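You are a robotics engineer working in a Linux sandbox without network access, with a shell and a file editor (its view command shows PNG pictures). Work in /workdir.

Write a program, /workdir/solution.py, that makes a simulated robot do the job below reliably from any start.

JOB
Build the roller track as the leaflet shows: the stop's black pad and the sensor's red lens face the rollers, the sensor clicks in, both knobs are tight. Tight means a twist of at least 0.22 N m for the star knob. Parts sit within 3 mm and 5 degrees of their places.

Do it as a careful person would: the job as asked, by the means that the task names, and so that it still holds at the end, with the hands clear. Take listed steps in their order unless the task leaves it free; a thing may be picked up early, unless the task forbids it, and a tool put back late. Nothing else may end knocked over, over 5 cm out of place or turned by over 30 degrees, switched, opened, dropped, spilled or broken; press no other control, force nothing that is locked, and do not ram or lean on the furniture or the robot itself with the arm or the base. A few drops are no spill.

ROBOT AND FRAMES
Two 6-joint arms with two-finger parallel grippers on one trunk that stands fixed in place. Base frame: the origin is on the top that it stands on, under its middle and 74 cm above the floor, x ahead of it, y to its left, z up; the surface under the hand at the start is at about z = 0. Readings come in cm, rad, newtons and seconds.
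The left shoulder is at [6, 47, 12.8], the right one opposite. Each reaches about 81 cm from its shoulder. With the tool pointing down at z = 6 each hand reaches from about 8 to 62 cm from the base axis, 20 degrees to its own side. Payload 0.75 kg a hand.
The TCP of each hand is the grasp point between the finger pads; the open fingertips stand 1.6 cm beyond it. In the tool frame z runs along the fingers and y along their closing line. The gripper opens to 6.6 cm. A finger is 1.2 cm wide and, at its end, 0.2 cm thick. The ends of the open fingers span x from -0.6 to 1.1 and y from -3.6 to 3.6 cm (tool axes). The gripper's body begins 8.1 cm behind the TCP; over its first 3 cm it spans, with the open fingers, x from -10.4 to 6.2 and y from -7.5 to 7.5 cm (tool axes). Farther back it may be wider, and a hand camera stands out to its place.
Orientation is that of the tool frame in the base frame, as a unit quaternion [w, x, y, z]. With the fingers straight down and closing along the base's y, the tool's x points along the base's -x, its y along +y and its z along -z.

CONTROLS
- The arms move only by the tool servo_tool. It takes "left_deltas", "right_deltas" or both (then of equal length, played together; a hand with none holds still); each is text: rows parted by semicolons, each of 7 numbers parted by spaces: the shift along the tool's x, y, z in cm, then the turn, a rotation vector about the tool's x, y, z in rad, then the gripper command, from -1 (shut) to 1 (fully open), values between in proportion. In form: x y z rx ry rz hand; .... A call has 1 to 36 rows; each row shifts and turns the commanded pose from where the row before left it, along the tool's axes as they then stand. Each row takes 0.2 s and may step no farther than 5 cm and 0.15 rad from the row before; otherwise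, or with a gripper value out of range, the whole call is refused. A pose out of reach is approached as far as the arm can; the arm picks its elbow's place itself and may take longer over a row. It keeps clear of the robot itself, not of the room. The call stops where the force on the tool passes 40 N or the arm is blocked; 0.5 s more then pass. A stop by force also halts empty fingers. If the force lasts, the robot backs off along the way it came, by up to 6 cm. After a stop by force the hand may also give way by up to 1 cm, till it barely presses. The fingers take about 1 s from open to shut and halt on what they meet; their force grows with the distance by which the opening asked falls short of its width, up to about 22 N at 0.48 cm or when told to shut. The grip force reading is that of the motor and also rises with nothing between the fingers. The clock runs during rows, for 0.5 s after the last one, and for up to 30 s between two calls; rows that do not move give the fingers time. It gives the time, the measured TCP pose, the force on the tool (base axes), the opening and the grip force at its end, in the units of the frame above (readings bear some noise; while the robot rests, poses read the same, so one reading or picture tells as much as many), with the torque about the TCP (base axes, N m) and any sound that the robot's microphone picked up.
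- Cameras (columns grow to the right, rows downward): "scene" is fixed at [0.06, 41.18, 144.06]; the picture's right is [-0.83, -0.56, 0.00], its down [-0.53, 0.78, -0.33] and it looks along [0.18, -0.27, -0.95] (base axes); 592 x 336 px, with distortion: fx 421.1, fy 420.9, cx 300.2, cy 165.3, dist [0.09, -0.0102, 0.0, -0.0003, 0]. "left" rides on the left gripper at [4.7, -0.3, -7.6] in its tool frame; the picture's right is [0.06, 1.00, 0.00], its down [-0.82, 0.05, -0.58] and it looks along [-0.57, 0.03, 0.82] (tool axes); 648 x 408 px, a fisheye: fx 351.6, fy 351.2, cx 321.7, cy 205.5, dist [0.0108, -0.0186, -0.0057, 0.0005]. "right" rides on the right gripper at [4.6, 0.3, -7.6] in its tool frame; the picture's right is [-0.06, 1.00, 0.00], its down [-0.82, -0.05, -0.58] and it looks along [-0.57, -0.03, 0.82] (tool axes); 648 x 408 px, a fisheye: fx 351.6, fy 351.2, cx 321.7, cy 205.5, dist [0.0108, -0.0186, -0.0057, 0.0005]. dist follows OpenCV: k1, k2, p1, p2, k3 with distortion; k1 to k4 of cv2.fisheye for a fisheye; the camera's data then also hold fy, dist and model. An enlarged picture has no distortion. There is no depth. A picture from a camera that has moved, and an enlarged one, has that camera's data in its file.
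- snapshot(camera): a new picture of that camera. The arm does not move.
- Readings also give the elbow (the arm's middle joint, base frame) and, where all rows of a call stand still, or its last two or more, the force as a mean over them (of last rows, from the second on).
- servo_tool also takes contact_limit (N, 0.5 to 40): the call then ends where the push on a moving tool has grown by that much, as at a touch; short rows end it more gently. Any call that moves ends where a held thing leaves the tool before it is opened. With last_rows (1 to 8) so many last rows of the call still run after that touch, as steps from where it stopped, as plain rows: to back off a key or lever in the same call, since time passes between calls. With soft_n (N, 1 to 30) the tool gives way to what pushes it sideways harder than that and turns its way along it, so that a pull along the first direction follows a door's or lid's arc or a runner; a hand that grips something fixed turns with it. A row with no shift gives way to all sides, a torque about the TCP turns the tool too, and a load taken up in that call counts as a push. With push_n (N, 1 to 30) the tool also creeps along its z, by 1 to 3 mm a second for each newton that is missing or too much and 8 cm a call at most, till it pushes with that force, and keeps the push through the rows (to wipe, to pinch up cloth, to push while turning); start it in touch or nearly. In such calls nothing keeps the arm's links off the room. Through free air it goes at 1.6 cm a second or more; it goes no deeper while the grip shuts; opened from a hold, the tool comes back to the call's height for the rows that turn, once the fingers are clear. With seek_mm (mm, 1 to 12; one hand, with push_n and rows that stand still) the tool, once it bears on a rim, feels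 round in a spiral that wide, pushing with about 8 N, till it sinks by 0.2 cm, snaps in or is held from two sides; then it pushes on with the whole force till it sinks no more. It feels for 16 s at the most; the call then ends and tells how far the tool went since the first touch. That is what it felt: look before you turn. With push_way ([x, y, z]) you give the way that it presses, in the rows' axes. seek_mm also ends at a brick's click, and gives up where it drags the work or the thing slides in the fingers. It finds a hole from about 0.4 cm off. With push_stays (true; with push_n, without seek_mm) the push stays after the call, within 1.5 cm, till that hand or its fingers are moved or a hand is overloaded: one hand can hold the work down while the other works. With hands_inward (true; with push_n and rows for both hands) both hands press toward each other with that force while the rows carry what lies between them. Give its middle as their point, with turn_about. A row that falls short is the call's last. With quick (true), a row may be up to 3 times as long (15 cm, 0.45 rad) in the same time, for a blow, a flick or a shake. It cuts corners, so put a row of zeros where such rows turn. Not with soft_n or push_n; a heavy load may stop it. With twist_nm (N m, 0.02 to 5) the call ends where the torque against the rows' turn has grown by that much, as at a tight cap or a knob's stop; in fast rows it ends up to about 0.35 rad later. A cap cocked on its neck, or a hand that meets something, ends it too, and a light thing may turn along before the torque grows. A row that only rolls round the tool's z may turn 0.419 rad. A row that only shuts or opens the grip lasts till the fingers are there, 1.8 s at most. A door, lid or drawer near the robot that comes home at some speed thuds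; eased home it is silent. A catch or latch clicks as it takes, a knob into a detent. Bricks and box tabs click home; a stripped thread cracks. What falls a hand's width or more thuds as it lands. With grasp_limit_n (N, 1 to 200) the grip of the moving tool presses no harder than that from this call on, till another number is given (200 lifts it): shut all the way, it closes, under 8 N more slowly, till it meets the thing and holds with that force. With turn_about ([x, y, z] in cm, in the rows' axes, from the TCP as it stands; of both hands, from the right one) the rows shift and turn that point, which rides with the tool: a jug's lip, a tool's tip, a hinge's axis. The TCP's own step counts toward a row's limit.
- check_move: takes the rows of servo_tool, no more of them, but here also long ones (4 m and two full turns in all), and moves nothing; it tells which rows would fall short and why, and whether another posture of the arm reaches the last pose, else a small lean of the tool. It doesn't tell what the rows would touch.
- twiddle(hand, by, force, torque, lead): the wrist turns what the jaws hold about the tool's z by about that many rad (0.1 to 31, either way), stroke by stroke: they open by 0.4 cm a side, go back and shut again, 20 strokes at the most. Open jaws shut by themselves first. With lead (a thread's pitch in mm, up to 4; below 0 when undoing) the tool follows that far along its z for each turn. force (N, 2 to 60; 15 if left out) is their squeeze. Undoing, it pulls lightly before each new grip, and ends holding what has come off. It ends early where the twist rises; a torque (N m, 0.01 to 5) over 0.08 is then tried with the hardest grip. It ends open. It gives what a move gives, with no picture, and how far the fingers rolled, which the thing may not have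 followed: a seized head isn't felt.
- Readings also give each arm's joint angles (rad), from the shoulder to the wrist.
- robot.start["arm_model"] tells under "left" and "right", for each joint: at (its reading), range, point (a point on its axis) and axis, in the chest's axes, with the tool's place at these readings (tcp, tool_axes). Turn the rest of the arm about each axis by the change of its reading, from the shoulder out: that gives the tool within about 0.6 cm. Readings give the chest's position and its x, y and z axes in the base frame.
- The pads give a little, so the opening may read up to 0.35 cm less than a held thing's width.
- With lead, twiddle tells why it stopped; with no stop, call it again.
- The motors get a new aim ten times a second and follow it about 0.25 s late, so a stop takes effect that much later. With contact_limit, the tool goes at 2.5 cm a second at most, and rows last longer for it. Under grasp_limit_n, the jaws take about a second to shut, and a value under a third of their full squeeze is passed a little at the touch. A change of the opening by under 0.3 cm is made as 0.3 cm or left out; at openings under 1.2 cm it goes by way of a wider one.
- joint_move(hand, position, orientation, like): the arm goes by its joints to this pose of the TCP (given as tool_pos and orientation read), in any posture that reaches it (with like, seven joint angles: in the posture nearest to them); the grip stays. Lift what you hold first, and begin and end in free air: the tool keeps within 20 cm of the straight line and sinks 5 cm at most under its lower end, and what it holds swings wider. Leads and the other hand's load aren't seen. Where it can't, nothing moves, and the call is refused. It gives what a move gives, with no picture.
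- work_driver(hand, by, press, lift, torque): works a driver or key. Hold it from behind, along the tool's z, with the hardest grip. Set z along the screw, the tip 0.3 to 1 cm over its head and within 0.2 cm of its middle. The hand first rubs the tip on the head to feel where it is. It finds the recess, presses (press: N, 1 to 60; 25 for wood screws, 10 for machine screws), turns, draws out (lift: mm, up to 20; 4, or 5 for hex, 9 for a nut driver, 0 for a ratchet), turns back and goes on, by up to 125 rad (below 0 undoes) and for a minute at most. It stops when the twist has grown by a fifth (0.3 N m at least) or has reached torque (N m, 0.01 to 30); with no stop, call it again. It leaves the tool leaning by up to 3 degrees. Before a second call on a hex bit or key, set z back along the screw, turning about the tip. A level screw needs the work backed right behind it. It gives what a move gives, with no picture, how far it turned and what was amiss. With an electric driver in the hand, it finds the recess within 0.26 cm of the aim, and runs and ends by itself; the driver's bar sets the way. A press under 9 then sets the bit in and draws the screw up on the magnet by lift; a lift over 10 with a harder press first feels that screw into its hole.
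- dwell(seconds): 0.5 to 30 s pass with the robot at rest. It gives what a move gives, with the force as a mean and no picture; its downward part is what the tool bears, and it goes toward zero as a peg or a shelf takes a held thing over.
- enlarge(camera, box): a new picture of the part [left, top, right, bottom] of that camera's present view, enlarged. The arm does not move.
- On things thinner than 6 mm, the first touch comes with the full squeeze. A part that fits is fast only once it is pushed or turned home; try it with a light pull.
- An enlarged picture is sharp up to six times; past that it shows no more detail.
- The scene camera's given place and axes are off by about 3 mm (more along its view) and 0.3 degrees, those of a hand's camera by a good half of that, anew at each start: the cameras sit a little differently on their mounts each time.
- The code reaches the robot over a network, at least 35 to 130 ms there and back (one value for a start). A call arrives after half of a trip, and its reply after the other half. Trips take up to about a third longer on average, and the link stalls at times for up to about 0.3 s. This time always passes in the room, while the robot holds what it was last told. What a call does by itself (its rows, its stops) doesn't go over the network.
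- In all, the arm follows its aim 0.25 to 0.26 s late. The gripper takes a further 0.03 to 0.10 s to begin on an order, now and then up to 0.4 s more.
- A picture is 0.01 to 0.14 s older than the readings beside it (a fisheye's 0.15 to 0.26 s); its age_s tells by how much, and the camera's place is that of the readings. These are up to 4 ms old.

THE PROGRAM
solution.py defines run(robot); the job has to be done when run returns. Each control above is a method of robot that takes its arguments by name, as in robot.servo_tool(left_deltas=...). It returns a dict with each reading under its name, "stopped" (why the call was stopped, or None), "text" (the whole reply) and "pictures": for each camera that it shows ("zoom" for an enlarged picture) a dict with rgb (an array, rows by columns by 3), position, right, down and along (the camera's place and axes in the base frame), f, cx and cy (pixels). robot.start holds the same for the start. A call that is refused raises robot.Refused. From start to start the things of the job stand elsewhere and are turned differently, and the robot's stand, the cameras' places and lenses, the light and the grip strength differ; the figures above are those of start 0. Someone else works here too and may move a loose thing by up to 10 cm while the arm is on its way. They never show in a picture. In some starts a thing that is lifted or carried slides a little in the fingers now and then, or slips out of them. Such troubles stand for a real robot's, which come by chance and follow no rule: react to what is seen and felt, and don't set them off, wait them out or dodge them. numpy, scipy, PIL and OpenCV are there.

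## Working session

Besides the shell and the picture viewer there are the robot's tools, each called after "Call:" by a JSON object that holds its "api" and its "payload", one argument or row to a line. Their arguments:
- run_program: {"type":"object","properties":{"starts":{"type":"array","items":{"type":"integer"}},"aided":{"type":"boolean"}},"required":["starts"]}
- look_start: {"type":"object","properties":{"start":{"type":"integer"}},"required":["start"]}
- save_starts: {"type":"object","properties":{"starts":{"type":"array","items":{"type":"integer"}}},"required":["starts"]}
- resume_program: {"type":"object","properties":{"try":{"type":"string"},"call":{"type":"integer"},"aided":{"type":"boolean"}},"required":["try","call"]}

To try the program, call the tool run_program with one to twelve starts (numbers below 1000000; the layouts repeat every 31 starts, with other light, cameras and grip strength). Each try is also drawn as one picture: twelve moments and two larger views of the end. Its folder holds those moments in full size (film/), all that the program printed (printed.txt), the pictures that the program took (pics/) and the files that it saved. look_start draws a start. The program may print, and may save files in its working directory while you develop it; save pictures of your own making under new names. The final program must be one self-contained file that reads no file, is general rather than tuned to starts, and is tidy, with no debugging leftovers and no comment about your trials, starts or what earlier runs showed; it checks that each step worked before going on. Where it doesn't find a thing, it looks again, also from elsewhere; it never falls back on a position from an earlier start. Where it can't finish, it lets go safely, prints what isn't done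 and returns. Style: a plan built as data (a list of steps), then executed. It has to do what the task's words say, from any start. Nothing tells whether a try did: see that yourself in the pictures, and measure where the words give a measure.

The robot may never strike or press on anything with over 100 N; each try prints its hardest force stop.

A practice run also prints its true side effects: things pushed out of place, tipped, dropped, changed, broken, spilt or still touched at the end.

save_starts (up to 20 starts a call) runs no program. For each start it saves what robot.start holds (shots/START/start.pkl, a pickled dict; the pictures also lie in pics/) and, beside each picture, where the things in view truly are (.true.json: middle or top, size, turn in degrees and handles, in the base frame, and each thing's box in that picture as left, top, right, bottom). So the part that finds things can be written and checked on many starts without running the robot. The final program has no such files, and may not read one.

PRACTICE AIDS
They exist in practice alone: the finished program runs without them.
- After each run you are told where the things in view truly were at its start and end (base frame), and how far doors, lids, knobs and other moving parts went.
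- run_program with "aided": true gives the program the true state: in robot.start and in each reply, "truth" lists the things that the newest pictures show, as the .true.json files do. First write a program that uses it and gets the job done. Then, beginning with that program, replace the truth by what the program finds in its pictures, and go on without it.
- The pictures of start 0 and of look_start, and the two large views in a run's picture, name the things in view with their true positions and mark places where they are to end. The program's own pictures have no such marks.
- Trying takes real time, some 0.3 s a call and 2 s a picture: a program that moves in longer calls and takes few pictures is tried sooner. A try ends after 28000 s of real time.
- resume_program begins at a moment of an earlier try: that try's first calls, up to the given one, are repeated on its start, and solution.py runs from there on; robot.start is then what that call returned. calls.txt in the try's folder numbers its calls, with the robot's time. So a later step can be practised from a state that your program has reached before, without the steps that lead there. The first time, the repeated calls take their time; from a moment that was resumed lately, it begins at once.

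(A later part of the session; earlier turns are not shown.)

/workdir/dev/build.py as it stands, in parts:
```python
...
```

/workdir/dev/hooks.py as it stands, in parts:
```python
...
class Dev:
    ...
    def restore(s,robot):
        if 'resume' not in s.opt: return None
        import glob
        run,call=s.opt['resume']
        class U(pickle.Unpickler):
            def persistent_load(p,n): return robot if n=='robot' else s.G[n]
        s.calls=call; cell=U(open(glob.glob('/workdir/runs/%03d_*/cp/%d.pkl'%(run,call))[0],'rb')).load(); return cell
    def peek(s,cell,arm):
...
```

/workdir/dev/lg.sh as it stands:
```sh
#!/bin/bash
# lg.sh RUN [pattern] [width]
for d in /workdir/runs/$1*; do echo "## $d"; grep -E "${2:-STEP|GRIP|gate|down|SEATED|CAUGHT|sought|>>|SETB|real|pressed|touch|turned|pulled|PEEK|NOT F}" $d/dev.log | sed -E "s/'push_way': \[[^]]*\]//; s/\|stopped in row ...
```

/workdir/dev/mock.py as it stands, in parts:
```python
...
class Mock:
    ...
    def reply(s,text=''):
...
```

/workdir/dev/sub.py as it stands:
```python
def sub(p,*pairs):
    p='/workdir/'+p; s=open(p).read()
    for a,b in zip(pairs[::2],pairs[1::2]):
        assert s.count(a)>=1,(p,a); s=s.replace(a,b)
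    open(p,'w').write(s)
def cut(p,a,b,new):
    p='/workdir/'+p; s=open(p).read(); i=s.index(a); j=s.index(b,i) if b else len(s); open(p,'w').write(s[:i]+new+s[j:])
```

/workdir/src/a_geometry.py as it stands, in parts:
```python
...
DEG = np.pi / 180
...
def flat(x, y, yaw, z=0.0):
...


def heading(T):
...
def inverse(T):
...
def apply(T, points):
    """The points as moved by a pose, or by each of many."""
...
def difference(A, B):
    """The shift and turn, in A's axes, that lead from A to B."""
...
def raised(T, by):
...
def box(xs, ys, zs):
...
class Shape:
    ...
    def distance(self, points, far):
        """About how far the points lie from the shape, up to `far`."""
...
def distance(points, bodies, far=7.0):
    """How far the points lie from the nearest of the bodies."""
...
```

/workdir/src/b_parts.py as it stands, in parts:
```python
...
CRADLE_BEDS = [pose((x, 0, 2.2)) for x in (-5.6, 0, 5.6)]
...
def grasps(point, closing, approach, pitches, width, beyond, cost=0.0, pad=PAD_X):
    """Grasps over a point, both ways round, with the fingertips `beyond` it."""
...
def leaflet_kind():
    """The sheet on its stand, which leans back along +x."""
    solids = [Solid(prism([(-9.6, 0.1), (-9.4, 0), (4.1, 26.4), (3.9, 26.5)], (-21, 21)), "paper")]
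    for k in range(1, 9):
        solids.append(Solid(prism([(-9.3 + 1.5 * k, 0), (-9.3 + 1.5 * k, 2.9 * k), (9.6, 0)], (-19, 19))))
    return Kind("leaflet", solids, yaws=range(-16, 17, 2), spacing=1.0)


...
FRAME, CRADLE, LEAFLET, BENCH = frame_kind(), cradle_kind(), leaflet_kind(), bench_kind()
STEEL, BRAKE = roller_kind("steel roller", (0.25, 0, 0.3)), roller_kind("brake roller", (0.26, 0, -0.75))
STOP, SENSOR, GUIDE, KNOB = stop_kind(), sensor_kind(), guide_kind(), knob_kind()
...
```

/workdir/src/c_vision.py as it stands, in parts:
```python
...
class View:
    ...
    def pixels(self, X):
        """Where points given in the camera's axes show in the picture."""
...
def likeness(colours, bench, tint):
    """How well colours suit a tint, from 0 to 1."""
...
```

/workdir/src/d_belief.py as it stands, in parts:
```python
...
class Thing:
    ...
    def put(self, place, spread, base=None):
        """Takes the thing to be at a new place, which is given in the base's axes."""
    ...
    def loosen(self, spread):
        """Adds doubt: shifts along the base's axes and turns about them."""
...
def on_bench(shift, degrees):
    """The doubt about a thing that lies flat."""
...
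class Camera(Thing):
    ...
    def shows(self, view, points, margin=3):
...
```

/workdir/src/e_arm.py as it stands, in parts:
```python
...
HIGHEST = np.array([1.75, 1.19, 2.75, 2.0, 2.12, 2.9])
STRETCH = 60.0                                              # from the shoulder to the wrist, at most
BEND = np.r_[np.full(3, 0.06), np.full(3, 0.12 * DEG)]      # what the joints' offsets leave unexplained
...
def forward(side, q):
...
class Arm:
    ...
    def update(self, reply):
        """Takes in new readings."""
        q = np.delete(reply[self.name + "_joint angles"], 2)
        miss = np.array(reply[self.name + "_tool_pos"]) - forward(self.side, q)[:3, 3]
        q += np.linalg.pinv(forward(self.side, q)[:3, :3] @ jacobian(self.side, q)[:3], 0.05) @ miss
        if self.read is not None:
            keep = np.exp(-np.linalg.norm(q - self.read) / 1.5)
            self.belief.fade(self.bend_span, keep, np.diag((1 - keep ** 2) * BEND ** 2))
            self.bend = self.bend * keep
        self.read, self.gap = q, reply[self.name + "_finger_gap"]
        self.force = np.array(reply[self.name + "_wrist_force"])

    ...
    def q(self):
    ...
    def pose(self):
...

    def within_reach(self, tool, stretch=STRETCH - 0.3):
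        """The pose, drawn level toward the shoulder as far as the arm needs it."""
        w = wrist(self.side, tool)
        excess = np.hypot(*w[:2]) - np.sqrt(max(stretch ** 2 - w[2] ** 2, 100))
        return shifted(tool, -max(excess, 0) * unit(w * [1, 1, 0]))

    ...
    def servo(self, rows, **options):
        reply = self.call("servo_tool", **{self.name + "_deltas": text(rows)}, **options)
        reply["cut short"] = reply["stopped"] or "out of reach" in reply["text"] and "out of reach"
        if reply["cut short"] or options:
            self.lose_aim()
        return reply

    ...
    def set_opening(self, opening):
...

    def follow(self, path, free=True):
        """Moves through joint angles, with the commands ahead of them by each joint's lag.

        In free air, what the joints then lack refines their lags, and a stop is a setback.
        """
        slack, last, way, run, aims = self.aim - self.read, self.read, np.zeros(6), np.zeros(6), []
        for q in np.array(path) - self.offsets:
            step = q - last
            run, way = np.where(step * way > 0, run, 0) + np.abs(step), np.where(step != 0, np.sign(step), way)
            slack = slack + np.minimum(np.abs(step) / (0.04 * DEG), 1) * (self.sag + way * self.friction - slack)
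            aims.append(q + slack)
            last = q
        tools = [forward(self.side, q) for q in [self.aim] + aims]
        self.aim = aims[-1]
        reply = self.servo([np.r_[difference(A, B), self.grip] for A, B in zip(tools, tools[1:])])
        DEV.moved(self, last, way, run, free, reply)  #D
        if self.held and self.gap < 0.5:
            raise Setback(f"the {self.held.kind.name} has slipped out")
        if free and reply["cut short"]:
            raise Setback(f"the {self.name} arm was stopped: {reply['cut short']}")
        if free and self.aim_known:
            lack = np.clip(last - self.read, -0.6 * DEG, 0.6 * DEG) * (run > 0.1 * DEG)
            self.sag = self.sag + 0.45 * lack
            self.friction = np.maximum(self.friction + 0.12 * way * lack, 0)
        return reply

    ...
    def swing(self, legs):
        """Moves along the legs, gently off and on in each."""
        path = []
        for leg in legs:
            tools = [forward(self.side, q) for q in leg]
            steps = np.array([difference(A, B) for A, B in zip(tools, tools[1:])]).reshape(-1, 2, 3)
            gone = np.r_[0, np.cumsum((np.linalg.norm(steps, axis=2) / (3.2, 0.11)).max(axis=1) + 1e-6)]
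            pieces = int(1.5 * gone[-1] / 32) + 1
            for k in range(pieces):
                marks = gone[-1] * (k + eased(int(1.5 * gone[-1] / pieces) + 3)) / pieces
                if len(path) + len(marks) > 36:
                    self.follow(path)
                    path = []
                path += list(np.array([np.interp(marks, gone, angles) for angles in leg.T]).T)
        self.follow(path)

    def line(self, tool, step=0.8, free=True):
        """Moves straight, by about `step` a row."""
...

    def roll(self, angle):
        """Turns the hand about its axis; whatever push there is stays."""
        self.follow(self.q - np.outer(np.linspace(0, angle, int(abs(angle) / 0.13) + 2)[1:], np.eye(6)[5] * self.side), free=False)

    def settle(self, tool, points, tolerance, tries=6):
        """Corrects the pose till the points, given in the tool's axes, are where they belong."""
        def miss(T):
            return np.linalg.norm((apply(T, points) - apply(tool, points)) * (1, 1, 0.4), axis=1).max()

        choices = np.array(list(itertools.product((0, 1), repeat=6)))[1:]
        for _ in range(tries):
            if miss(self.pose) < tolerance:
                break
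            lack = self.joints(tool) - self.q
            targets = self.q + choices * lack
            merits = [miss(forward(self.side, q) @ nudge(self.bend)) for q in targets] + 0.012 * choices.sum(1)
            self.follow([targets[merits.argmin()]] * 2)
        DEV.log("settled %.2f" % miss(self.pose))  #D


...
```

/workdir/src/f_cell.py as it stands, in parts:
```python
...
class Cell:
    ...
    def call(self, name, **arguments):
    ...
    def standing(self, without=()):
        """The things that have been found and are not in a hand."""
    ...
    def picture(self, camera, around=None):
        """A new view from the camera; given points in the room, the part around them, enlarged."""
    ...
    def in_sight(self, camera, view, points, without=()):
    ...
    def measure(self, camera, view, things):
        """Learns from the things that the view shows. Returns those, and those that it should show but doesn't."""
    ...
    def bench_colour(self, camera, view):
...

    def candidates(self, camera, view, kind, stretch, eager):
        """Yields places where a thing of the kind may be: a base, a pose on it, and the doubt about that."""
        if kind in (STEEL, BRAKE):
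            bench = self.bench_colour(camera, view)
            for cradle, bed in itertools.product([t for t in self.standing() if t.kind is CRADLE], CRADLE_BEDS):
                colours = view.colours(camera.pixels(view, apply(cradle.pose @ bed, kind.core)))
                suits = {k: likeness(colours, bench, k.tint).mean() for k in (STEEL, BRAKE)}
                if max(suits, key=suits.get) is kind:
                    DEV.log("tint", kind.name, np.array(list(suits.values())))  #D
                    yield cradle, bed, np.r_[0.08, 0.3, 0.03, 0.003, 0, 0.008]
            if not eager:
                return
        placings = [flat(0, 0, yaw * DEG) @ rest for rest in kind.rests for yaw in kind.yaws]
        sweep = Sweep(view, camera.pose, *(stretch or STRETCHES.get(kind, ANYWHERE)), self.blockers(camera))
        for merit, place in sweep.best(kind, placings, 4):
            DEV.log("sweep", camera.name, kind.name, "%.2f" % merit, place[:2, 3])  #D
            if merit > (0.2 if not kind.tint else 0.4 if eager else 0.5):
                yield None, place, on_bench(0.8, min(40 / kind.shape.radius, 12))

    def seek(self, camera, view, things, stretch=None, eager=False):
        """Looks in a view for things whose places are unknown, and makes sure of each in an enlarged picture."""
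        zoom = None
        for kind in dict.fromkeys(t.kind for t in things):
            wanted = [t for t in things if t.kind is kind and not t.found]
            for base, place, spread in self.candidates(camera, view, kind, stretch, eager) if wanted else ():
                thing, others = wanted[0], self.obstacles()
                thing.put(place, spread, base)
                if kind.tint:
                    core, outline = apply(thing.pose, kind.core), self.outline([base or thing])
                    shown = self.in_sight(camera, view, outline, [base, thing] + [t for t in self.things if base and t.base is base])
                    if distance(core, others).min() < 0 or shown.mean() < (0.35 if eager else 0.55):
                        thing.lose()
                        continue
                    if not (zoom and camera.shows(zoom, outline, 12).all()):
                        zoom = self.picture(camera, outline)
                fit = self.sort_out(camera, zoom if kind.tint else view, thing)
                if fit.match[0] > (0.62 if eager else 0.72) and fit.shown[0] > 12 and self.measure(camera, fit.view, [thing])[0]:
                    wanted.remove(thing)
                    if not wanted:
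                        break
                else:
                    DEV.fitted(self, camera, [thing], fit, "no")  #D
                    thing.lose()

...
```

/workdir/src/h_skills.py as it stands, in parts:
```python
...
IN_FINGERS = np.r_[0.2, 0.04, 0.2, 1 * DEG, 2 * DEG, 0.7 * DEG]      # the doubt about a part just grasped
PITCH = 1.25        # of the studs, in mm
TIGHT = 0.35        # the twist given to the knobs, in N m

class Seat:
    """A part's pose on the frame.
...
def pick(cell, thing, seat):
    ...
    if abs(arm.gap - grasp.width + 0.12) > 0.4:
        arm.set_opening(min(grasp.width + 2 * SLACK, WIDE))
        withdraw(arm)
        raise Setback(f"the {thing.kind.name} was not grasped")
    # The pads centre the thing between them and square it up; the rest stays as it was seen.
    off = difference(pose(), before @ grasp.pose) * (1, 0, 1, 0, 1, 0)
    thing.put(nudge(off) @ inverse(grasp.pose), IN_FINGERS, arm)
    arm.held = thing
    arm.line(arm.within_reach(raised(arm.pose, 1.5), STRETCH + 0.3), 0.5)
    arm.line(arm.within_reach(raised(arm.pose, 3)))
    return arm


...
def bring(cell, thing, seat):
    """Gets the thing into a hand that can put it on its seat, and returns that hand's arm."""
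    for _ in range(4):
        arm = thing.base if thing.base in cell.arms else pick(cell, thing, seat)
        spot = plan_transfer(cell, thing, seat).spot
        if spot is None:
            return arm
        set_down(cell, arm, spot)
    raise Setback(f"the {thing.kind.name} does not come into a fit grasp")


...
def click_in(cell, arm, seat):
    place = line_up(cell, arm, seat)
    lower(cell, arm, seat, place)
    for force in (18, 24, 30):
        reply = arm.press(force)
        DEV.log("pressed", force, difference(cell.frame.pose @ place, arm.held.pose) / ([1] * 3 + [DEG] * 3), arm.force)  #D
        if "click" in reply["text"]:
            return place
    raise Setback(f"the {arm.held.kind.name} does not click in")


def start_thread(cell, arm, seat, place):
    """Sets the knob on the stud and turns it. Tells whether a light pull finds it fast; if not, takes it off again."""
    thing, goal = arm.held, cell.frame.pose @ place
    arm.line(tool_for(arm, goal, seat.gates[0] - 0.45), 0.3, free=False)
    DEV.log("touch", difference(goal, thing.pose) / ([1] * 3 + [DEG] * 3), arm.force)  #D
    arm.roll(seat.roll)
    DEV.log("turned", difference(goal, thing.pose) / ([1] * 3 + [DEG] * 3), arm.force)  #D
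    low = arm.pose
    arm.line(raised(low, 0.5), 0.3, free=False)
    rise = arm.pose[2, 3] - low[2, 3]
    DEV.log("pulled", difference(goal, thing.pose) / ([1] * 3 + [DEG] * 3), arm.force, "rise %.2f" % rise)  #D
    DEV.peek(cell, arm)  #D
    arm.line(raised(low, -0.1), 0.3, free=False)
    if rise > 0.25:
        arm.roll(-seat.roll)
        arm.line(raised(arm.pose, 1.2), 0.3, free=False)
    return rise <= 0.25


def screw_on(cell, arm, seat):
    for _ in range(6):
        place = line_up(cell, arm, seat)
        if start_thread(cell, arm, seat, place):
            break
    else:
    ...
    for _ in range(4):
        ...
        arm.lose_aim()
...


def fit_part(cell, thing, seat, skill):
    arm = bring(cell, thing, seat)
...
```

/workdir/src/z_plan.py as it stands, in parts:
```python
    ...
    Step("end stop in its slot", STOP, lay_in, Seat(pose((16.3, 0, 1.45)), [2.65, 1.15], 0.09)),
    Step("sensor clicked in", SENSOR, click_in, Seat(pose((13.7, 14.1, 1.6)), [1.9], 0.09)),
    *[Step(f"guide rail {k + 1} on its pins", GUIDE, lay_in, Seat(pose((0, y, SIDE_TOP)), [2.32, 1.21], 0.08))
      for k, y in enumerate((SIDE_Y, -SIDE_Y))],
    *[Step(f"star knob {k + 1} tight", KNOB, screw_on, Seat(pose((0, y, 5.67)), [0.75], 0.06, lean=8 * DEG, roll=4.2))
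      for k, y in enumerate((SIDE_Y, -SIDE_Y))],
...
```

View /workdir/pics/a.png

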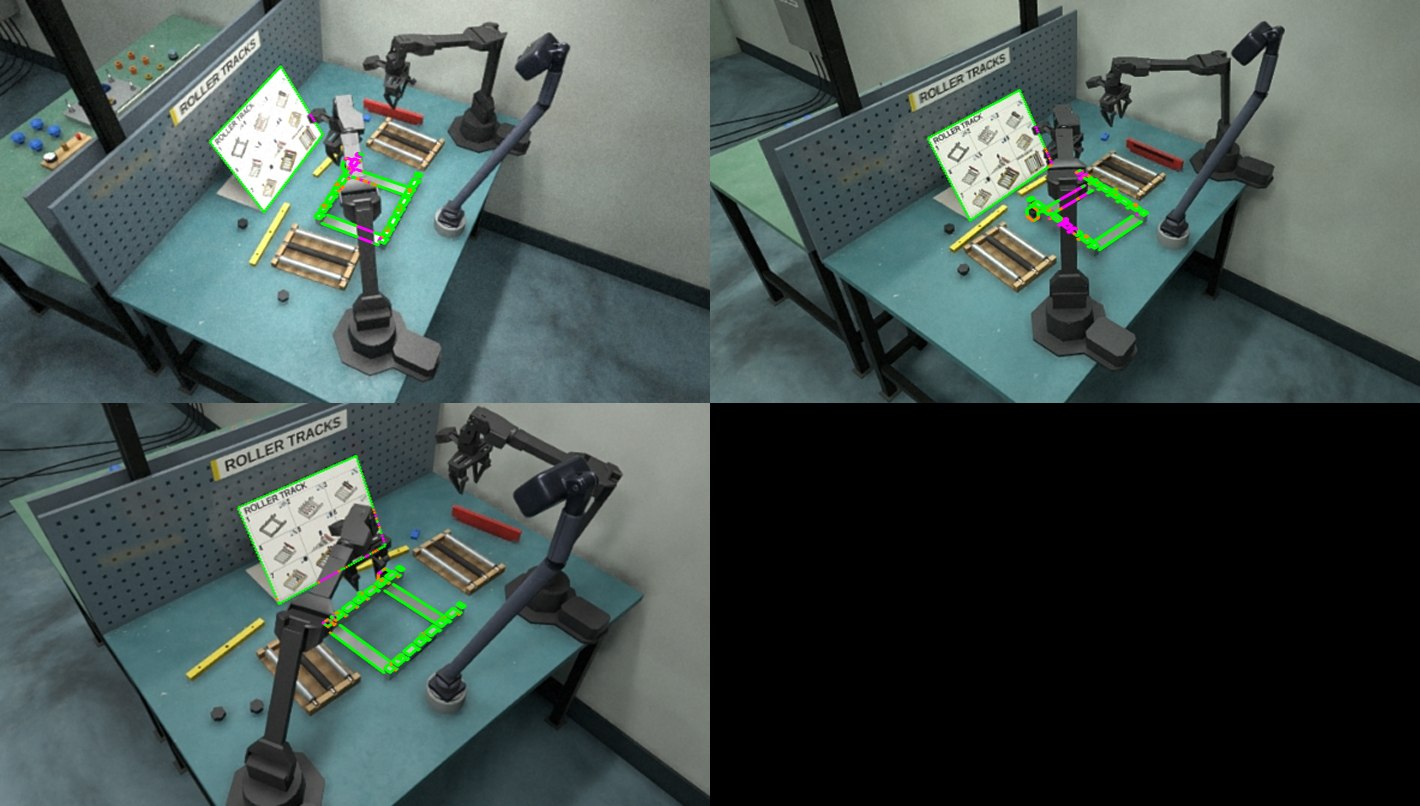

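```bash
cd /workdir && python3 - <<'E'
exec(open('dev/sub.py').read())
sub('src/b_parts.py','[(-9.6, 0.1), (-9.4, 0), (4.1, 26.4), (3.9, 26.5)]','[(-9.6, 0.3), (-9.4, 0.2), (5.55, 26.4), (5.35, 26.5)]',
'(-9.3 + 1.5 * k, 0), (-9.3 + 1.5 * k, 2.9 * k)','(-9.2 + 1.66 * k, 0), (-9.2 + 1.66 * k, 2.9 * k)')
sub('src/e_arm.py','STRETCH = 60.0                                              # from the shoulder to the wrist, at most',
'STRETCH = 60.25                                             # from the shoulder to the wrist, at most',
'def within_reach(self, tool, stretch=STRETCH - 0.3):','def within_reach(self, tool, stretch=STRETCH - 0.2):',
'    def follow(self, path, free=True):','    def follow(self, path, free=True, **options):',
'for A, B in zip(tools, tools[1:])])','for A, B in zip(tools, tools[1:])], **options)',
'if reply["cut short"] or options:','if reply["cut short"] or "push_n" in options:',
'''        self.force = np.array(reply[self.name + "_wrist_force"])''','''        self.force, self.torque = (np.array(reply[self.name + key]) for key in ("_wrist_force", "_ft_torque"))''')
cut('src/e_arm.py','    def roll(','    def settle','''    def roll(self, angle, step=0.14, **options):
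        """Turns the hand about its axis, and returns how far it got; whatever push there is stays."""
        start, angles = self.q, np.linspace(0, angle, int(abs(angle) / step) + 2)[1:]
        self.follow(start - np.outer(angles, np.eye(6)[5] * self.side), free=False, **options)
        return self.side * (start - self.q)[5]

''')
sub('src/e_arm.py','''        tools = [forward(self.side, q) for q in [self.aim] + aims]''','''        tools = [forward(self.side, q) for q in [self.aim] + aims]''')
sub('src/h_skills.py','STRETCH + 0.3','STRETCH + 0.15')
sub('src/f_cell.py','''            bench = self.bench_colour(camera, view)
            for cradle, bed in itertools.product([t for t in self.standing() if t.kind is CRADLE], CRADLE_BEDS):
                colours = view.colours(camera.pixels(view, apply(cradle.pose @ bed, kind.core)))
                suits = {k: likeness(colours, bench, k.tint).mean() for k in (STEEL, BRAKE)}
                if max(suits, key=suits.get) is kind:
                    DEV.log("tint", kind.name, np.array(list(suits.values())))  #D
                    yield cradle, bed, np.r_[0.08, 0.3, 0.03, 0.003, 0, 0.008]
''','''            for cradle, bed in itertools.product([t for t in self.standing() if t.kind is CRADLE], CRADLE_BEDS):
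                yield cradle, bed, np.r_[0.08, 0.3, 0.03, 0.003, 0, 0.008]
''','''    def candidates(''','''    def roller_sort(self, camera, view, roller):
        """Tells by its brightness which sort a roller is; None if too little of it shows."""
        core = apply(roller.pose, roller.kind.core)
        core = core[self.in_sight(camera, view, core, [roller])]
        if len(core) < 10:
            return None
        shade = (np.median(view.colours(camera.pixels(view, core))[:, 1]) + 10) / (self.bench_colour(camera, view)[1] + 10)
        DEV.log("shade %.2f" % shade)  #D
        return STEEL if shade > 0.62 else BRAKE

    def candidates(''','''                    if distance(core, others).min() < 0 or shown.mean() < (0.35 if eager else 0.55):
''','''                    if (distance(core, others).min() < 0 or shown.mean() < (0.35 if eager else 0.55)
                            or kind in (STEEL, BRAKE) and self.roller_sort(camera, view, thing) is not kind):
''')
sub('src/z_plan.py','Seat(pose((13.7, 14.1, 1.6)), [1.9], 0.09)','Seat(pose((13.7, 14.1, 2.2)), [1.2], 0.09)')
sub('src/h_skills.py','''        if "click" in reply["text"]:''','''        if "snap" in reply["text"] or "click" in reply["text"]:''','(18, 24, 30)','(15, 22, 30)',
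'arm.line(raised(low, 0.5), 0.3, free=False)','arm.line(raised(low, 0.35), 0.3, free=False)')
cut('src/h_skills.py','    for _ in range(4):\n        reply = cell.call("twiddle"','def fit_part','''    thing, turned = arm.held, seat.roll
    for _ in range(12):
        left = max(THREAD - turned, 0)
        take_anew(cell, arm, thing, raised(seat.pose, left * PITCH / (2 * np.pi)), seat.roll)
        gone = arm.roll(seat.roll, 0.3 if left > seat.roll + 2.5 else 0.12, twist_nm=0.15)
        turned += gone
        DEV.log("stroke %.2f total %.1f" % (gone, turned), arm.force, arm.torque, "gap", arm.gap)  #D
        if gone < seat.roll - 0.2:
            DEV.peek(cell, arm)  #D
            for k in range(6):  #D
                gone = arm.roll(0.04, 0.02)  #D
                DEV.log("more %.3f" % gone, arm.force, arm.torque, "gap", arm.gap, arm.q[5])  #D
                DEV.peek(cell, arm)  #D
                if abs(arm.torque[2]) > 0.55: break  #D
            break
    return seat.pose @ flat(0, 0, heading(inverse(cell.frame.pose) @ thing.pose))


''')
sub('src/h_skills.py','def screw_on(','''def take_anew(cell, arm, knob, place, back):
    """Opens the fingers, turns the hand back, and grips the knob again, square and on its axis."""
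    yaw = heading(inverse(cell.frame.pose) @ arm.pose) + np.pi
    arm.held = None
    arm.set_opening(5.2)
    arm.roll(-back, 0.35)
    knob.put(place @ flat(0, 0, yaw), np.r_[0.03, 0.03, 0.05, 0, 0, 4 * DEG], cell.frame)
    cell.frame.loosen(on_bench(0.15, 0.3))
    cell.measure(arm.camera, cell.picture(arm.camera), [knob, cell.frame])
    tools = [knob.pose @ flat(0, 0, k * np.pi / 3) @ KNOB.grasps[0].pose for k in range(6)]
    tool = min(tools, key=lambda T: np.linalg.norm(difference(arm.pose, T)[3:]))
    DEV.log("anew", difference(tool, arm.pose) / ([1] * 3 + [DEG] * 3))  #D
    arm.settle(tool, box((-1.5, 1.5), (0,), (0,)), 0.1, 3)
    arm.set_opening(0)
    knob.put(inverse(arm.pose) @ knob.pose, IN_FINGERS, arm)
    arm.held = knob


def screw_on(''','PITCH = 1.25        # of the studs, in mm','PITCH = 0.125       # of the studs\nTHREAD = 33.0       # how far a knob turns from the top of its stud to the rail',
'TIGHT = 0.35 ','TIGHT = 0.35 ')
sub('src/z_plan.py','roll=4.2','roll=240 * DEG')
E
python3 -c "
exec(open('/workdir/dev/ld.py').read())
print(KNOB.grasps[0].pose, heading(KNOB.grasps[0].pose))"; ls runs/017_start3/cp runs/017_start4/cp; grep -n 'PEEK' runs/017_start3/dev.log | cut -c1-50
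```

```text
[[-1.   -0.    0.    0.  ]
 [ 0.    1.    0.    0.  ]
 [-0.    0.   -1.    2.68]
 [ 0.    0.    0.    1.  ]] 3.141592653589793
runs/017_start3/cp:
109.pkl
123.pkl
140.pkl
156.pkl
167.pkl
180.pkl
202.pkl
216.pkl
238.pkl
250.pkl
47.pkl

runs/017_start4/cp:
142.pkl
194.pkl
245.pkl
262.pkl
280.pkl
294.pkl
311.pkl
352.pkl
380.pkl
394.pkl
91.pkl
245:267|501 PEEK [('track frame', [33.2, 1.8, 3.2]
```

```bash
cd /workdir && python3 dev/build.py 'steps=[11,10]' peek=1 'resume=(17,250)' && sed -i "s/glob.glob('\/workdir\/runs\/%03d_\*\/cp\/%d.pkl'%(run,call))/glob.glob('\/workdir\/runs\/%s\/cp\/%d.pkl'%(run,call))/" dev/hooks.py && python3 dev/build.py 'steps=[11,10]' peek=1 'resume=("017_start3",250)'
```

```text
1751 lines
1751 lines
```

Call:
{"api": "resume_program", "payload": {
  "try": "017_start3",
  "call": 250,
  "aided": true
}}

```text
start 3: the program crashed; ended at 473 s after 0 calls; force stops 0; side effects: track knob0 is still touched; picture: runs/018_start3/film.png
truly, at the start (base frame, cm): track frame middle [33.4, 2.1, 3.2], turned -91.0 degrees; steel roller middle [36.9, 36.5, 2.2], turned -96.0 degrees; steel roller middle [31.7, -19.2, 2.2], turned -88.0 degrees; steel roller middle [35.8, 25.3, 2.2], turned -96.0 degrees; steel roller middle [32.1, -30.4, 2.2], turned -88.0 degrees; brake roller middle [36.4, 30.9, 2.2], turned -96.0 degrees; brake roller middle [31.9, -24.8, 2.2], turned -88.0 degrees; end stop middle [34.6, -47.3, 2.5], turned -83.0 degrees; guide rail middle [54.3, 26.2, 0.8], turned -85.0 degrees; guide rail middle [54.5, -7.2, 0.8], turned -95.0 degrees; star knob middle [37.5, 51.8, 1.3], turned -20.0 degrees; star knob middle [62.7, 37.5, 1.3], turned 93.0 degrees; photo sensor middle [56.2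, -29.4, 1.0], turned 133.0 degrees; roller cradle middle [31.9, -24.9, 1.3], turned -88.0 degrees; roller cradle middle [36.3, 30.8, 1.3], turned -96.0 degrees; leaflet middle [68.7, -2.6, 13.3], turned -92.0 degrees
truly, at the end (base frame, cm): track frame middle [33.2, 1.8, 3.2], turned -92.0 degrees; steel roller middle [36.9, 36.5, 2.2], turned -96.0 degrees; steel roller middle [31.7, -19.2, 2.2], turned -88.0 degrees; steel roller middle [35.8, 25.3, 2.2], turned -96.0 degrees; steel roller middle [32.1, -30.4, 2.2], turned -88.0 degrees; brake roller middle [36.4, 30.9, 2.2], turned -96.0 degrees; brake roller middle [31.9, -24.8, 2.2], turned -88.0 degrees; end stop middle [34.6, -47.3, 2.5], turned -83.0 degrees; guide rail middle [20.5, 4.5, 4.9], turned -92.0 degrees; guide rail middle [43.2, 3.7, 4.9], turned -92.0 degrees; star knob middle [37.7, 51.8, 6.0], turned -20.0 degrees; star knob middle [62.7, 37.5, 1.3], turned 93.0 degrees; photo sensor middle [45.8, -10.1, 4.3], turned -92.0 degrees; roller cradle middle [36.3, 30.8, 1.3], turned -96.0 degrees; roller cradle middle [31.9, -24.9, 1.3], turned -88.0 degrees
Traceback (most recent call last):
  File "solution.py", line 1746, in run
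    fit_part(cell, thing, seat, skill)
    ~~~~~~~~^^^^^^^^^^^^^^^^^^^^^^^^^^
  File "solution.py", line 1708, in fit_part
    place = skill(cell, arm, seat)
  File "solution.py", line 1683, in screw_on
    place = line_up(cell, arm, seat)
  File "solution.py", line 1584, in line_up
    cell.hover(arm, tool_for(arm, cell.frame.pose @ place, top + 0.5), up=1.5)
    ~~~~~~~~~~^^^^^^^^^^^^^^^^^^^^^^^^^^^^^^^^^^^^^^^^^^^^^^^^^^^^^^^^^^^^^^^^
  File "solution.py", line 1319, in hover
    self.travel(arm, goal)
    ~~~~~~~~~~~^^^^^^^^^^^
  File "solution.py", line 1312, in travel
    arm.swing(legs)
    ~~~~~~~~~^^^^^^
  File "solution.py", line 1054, in swing
    steps = np.array([difference(A, B) for A, B in zip(tools, tools[1:])], **options).reshape(-1, 2, 3)
                                                                             ^^^^^^^
NameError: name 'options' is not defined
```

```bash
cd /workdir && dev/lg.sh 018 'STEP|GRIP|SEATED|>>|SETB|real|touch|turned|pulled|PEEK|stroke|more|anew' 600 | sed -E "s/\('(guide rail|photo sensor)[^)]*\),? ?//g" | cut -c1-190
```

```text
## /workdir/runs/018_start3
250|0 real 256s cpu 1s pics 0
250|0 ==== STEP 11 star knob
250|0 real 256s cpu 1s pics 0
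```

```bash
cd /workdir && python3 - <<'E'
exec(open('dev/sub.py').read())
sub('src/e_arm.py','for A, B in zip(tools, tools[1:])], **options).reshape','for A, B in zip(tools, tools[1:])]).reshape')
E
python3 dev/build.py 'steps=[11,10]' peek=1 'resume=("017_start3",250)'; python3 -m pyflakes solution.py 2>&1 | head
```

```text
1751 lines
python3.13: No module named pyflakes
```

Call:
{"api": "resume_program", "payload": {
  "try": "017_start3",
  "call": 250,
  "aided": true
}}

```text
start 3: the program ran to its end; ended at 804 s after 222 calls; force stops 0; side effects: none; picture: runs/019_start3/film.png
truly, at the start (base frame, cm): track frame middle [33.4, 2.1, 3.2], turned -91.0 degrees; steel roller middle [36.9, 36.5, 2.2], turned -96.0 degrees; steel roller middle [31.7, -19.2, 2.2], turned -88.0 degrees; steel roller middle [35.8, 25.3, 2.2], turned -96.0 degrees; steel roller middle [32.1, -30.4, 2.2], turned -88.0 degrees; brake roller middle [36.4, 30.9, 2.2], turned -96.0 degrees; brake roller middle [31.9, -24.8, 2.2], turned -88.0 degrees; end stop middle [34.6, -47.3, 2.5], turned -83.0 degrees; guide rail middle [54.3, 26.2, 0.8], turned -85.0 degrees; guide rail middle [54.5, -7.2, 0.8], turned -95.0 degrees; star knob middle [37.5, 51.8, 1.3], turned -20.0 degrees; star knob middle [62.7, 37.5, 1.3], turned 93.0 degrees; photo sensor middle [56.2, -29.4, 1.0], turned 133.0 degrees; roller cradle middle [31.9, -24.9, 1.3], turned -88.0 degrees; roller cradle middle [36.3, 30.8, 1.3], turned -96.0 degrees; leaflet middle [68.7, -2.6, 13.3], turned -92.0 degrees
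truly, at the end (base frame, cm): track frame middle [32.9, 2.1, 3.2], turned -92.0 degrees; steel roller middle [36.9, 36.5, 2.2], turned -96.0 degrees; steel roller middle [31.7, -19.2, 2.2], turned -88.0 degrees; steel roller middle [35.8, 25.3, 2.2], turned -96.0 degrees; steel roller middle [32.1, -30.4, 2.2], turned -88.0 degrees; brake roller middle [36.4, 30.9, 2.2], turned -96.0 degrees; brake roller middle [31.9, -24.8, 2.2], turned -88.0 degrees; end stop middle [34.6, -47.3, 2.5], turned -83.0 degrees; guide rail middle [20.2, 4.8, 4.9], turned -92.0 degrees; guide rail middle [43.0, 4.0, 4.9], turned -92.0 degrees; star knob middle [20.2, 4.8, 6.9], turned -67.0 degrees; star knob middle [43.0, 4.0, 6.9], turned -1.0 degrees; photo sensor middle [45.5, -9.8, 4.3], turned -92.0 degrees; leaflet middle [68.7, -2.6, 13.3], turned -92.0 degrees; roller cradle middle [36.3, 30.8, 1.3], turned -96.0 degrees; roller cradle middle [31.9, -24.9, 1.3], turned -88.0 degrees
```

```bash
cd /workdir && dev/lg.sh 019 'STEP|GRIP|SEATED|>>|SETB|real|touch|turned|pulled|PEEK|stroke|more|anew' 600 | sed -E "s/\('(guide rail|photo sensor)[^)]*\),? ?//g" | cut -c1-190
```

```text
## /workdir/runs/019_start3
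250|0 real 1s cpu 1s pics 0
250|0 ==== STEP 11 star knob
263|491 touch [ 0.04  0.02  0.69 -0.07 -0.17 -0.05] [-1.   0.5  9.9]
264|498 turned [ -0.03  -0.03   0.62  -0.94   0.81 120.22] [-0.6  1.5  8.4]
265|499 pulled [ -0.03  -0.02   0.62  -0.86   0.74 119.89] [ -0.1   0.  -10.4] rise -0.00
267|500 PEEK [('track frame', [33.2, 1.8, 3.2], -92.0, 0), ('star knob', [20.5, 4.5, 7.5], 148.0, 0), ]
272|507 anew [ 0.01  0.14  0.21 -0.25 -0.75  0.16]
275|515 stroke 4.19 total 8.4 [ 0.1  1.8 -3.9] [-0.3  -0.03  0.1 ] gap 3.25
279|521 anew [ 0.07 -0.07 -0.19  0.07 -0.55 -0.2 ]
284|529 stroke 4.18 total 12.6 [0.4 1.4 0.3] [-0.34  0.11  0.07] gap 3.25
288|534 anew [ 0.11 -0.06 -0.25  0.07  0.03  0.04]
293|544 stroke 4.19 total 16.7 [ 0.5  0.1 -2. ] [-0.14  0.07  0.06] gap 3.25
297|549 anew [ 0.14 -0.27 -0.22  0.54  0.02  0.09]
300|556 stroke 4.18 total 20.9 [-1.3 -2.6 -0.1] [ 0.04 -0.21  0.09] gap 3.25
304|562 anew [-0.16  0.01  0.07 -0.56  0.08 -0.68]
307|569 stroke 4.18 total 25.1 [ 2.8 -6.4  0.5] [-0.05  0.05  0.09] gap 3.25
311|574 anew [ 0.05  0.17  0.17 -0.36 -0.16 -1.06]
314|580 stroke 4.18 total 29.3 [-1.3 -1.5  1.1] [ 0.32 -0.07  0.09] gap 3.25
318|586 anew [-0.07 -0.23 -0.23  0.42  0.19 -0.45]
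322|597   >> servo_tool {'twist_nm': 0.15} stopped in row 32 (left hand): the torque grew by the amount asked stopped in row 32 (left hand): the torque grew by the amount asked; the commande
322|597 stroke 3.65 total 32.9 [0.3 1.5 0.3] [-0.42  0.02 -0.28] gap 3.25
324|598 PEEK [('track frame', [33.0, 1.9, 3.2], -93.0, 0), ('star knob', [20.3, 4.8, 6.9], -60.0, 0), ]
325|599 more 0.024 [ 0.2 -0.5  2.1] [ 0.05 -0.07  0.36] gap 3.25 -1.9306524200247324
327|600 PEEK [('track frame', [33.0, 1.9, 3.2], -93.0, 0), ('star knob', [20.3, 4.8, 6.9], -61.0, 0), ]
328|602 more 0.023 [0.7 0.2 0.9] [ 0.36 -0.09  0.39] gap 3.25 -1.9586524200247324
330|603 PEEK [('track frame', [33.0, 1.9, 3.2], -93.0, 0), ('star knob', [20.3, 4.8, 6.9], -63.0, 0), ]
331|604 more 0.021 [ 1.1 -2.4  1.3] [ 0.41 -0.06  0.41] gap 3.25 -1.9846524200247324
333|605 PEEK [('track frame', [33.0, 1.9, 3.2], -93.0, 0), ('star knob', [20.3, 4.8, 6.9], -64.0, 0), ]
334|606 more 0.022 [ 0.2 -2.2  0.8] [ 0.33 -0.06  0.44] gap 3.25 -2.010652420024732
336|607 PEEK [('track frame', [33.0, 1.9, 3.2], -93.0, 0), ('star knob', [20.3, 4.8, 6.9], -66.0, 0), ]
337|609 more 0.017 [ 0.2 -2.1  2.6] [ 0.28 -0.01  0.53] gap 3.25 -2.0336524200247323
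339|610 PEEK [('track frame', [33.0, 1.9, 3.2], -93.0, 0), ('star knob', [20.3, 4.8, 6.9], -67.0, 0), ]
340|611 more 0.014 [-0.9  0.4 -0.6] [ 0.13 -0.07  0.49] gap 3.25 -2.0546524200247323
342|612 PEEK [('track frame', [33.0, 1.9, 3.2], -93.0, 0), ('star knob', [20.3, 4.8, 6.9], -68.0, 0), ]
350|621 SEATED? star knob True [0.02 0.07 0.11] [  0.01 -11.45   5.57]
350|621 ==== STEP 10 star knob
363|643 GRIP star knob 3.25 [-0.06 -0.03  0.21  0.12  0.19  0.19]
378|664 touch [ 0.02  0.04  0.74 -0.18  0.17 -0.31] [ 5.4 -5.3  5.6]
379|671 turned [ -0.01  -0.02   0.65  -0.16  -0.37 119.96] [ 4.8 -6.1  5.5]
380|672 pulled [ -0.06  -0.03   0.67  -0.44  -0.82 119.92] [-8.8  8.6 -5.3] rise 0.02
382|673 PEEK [('track frame', [33.0, 1.9, 3.2], -93.0, 0), ('star knob', [20.3, 4.8, 6.9], -68.0, 0), ('star knob', [43.1, 3.7, 7.5], -63.0, 0), ]
387|680 anew [-0.03  0.02 -0.   -0.18 -0.11  0.54]
389|686 stroke 4.18 total 8.4 [ 3.9 -2.9 -0.6] [ 0.02 -0.16  0.09] gap 3.25
393|691 anew [ 0.06 -0.06 -0.02  0.07 -0.01  1.21]
398|699 stroke 4.19 total 12.6 [-2.1  3.  -0.6] [-0.18  0.01  0.08] gap 3.25
402|705 anew [ 0.03 -0.11 -0.18  0.23 -0.14  0.52]
407|713 stroke 4.18 total 16.7 [ 3.1 -1.3  0.2] [ 0.06 -0.1   0.08] gap 3.25
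411|718 anew [ 0.13 -0.06 -0.26  0.02  0.11  0.78]
416|727 stroke 4.18 total 20.9 [-2.6  2.2  0. ] [-0.16 -0.16  0.09] gap 3.25
420|732 anew [-0.11 -0.06  0.16 -0.33 -0.31  0.24]
423|739 stroke 4.18 total 25.1 [ 6.1 -6.1  0.4] [-0.02 -0.1   0.06] gap 3.25
427|744 anew [ 0.16 -0.06 -0.31  0.04 -0.01  0.71]
432|752 stroke 4.18 total 29.3 [-6.   7.2 -2.2] [-0.18 -0.19  0.06] gap 3.25
436|758 anew [ 0.07  0.    0.06 -0.34 -0.15  0.58]
438|768 stroke 4.18 total 33.5 [ 5.8 -6.   0.4] [ 0.33 -0.01  0.07] gap 3.25
442|774 anew [ 0.02  0.04 -0.06 -0.44 -0.18  0.97]
444|778   >> servo_tool {'twist_nm': 0.15} stopped in row 9 (left hand): the torque grew by the amount asked stopped in row 9 (left hand): the torque grew by the amount asked; the commanded 
444|778 stroke 0.96 total 34.4 [-6.7  8.1 -0.3] [-0.38 -0.17 -0.21] gap 3.25
446|780 PEEK [('track frame', [32.9, 2.1, 3.2], -92.0, 0), ('star knob', [20.2, 4.8, 6.9], -67.0, 0), ('star knob', [43.0, 4.0, 6.9], 6.0, 0), ]
447|781 more 0.021 [ 6.  -7.6  5.9] [0.32 0.16 0.25] gap 3.25 0.9097859281499182
449|782 PEEK [('track frame', [32.9, 2.1, 3.2], -92.0, 0), ('star knob', [20.2, 4.8, 6.9], -67.0, 0), ('star knob', [43.0, 4.0, 6.9], 4.0, 0), ]
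450|784 more 0.016 [ 3.8 -4.4  5.8] [0.27 0.13 0.3 ] gap 3.25 0.8907859281499182
452|785 PEEK [('track frame', [32.9, 2.1, 3.2], -92.0, 0), ('star knob', [20.2, 4.8, 6.9], -67.0, 0), ('star knob', [43.0, 4.0, 6.9], 3.0, 0), ]
453|786 more 0.016 [-7.2  8.  -0.6] [-0.45 -0.18  0.31] gap 3.25 0.8717859281499182
455|787 PEEK [('track frame', [32.9, 2.1, 3.2], -92.0, 0), ('star knob', [20.2, 4.8, 6.9], -67.0, 0), ('star knob', [43.0, 4.0, 6.9], 2.0, 0), ]
456|788 more 0.015 [ 4.1 -6.1  2.3] [ 0.29 -0.03  0.29] gap 3.25 0.8547859281499182
458|789 PEEK [('track frame', [32.9, 2.1, 3.2], -92.0, 0), ('star knob', [20.2, 4.8, 6.9], -67.0, 0), ('star knob', [43.0, 4.0, 6.9], 1.0, 0), ]
459|791 more 0.014 [-7.7  6.6 -0.1] [-0.36 -0.18  0.33] gap 3.25 0.8367859281499181
461|792 PEEK [('track frame', [32.9, 2.1, 3.2], -92.0, 0), ('star knob', [20.2, 4.8, 6.9], -67.0, 0), ('star knob', [43.0, 4.0, 6.9], 0.0, 0), ]
462|793 more 0.012 [-6.7  7.2  0.2] [-0.37 -0.11  0.38] gap 3.25 0.8177859281499182
464|794 PEEK [('track frame', [32.9, 2.1, 3.2], -92.0, 0), ('star knob', [20.2, 4.8, 6.9], -67.0, 0), ('star knob', [43.0, 4.0, 6.9], -1.0, 0), ]
472|804 SEATED? star knob True [0.02 0.06 0.09] [ 0.01 11.44  5.59]
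472|804 real 286s cpu 8s pics 41
```

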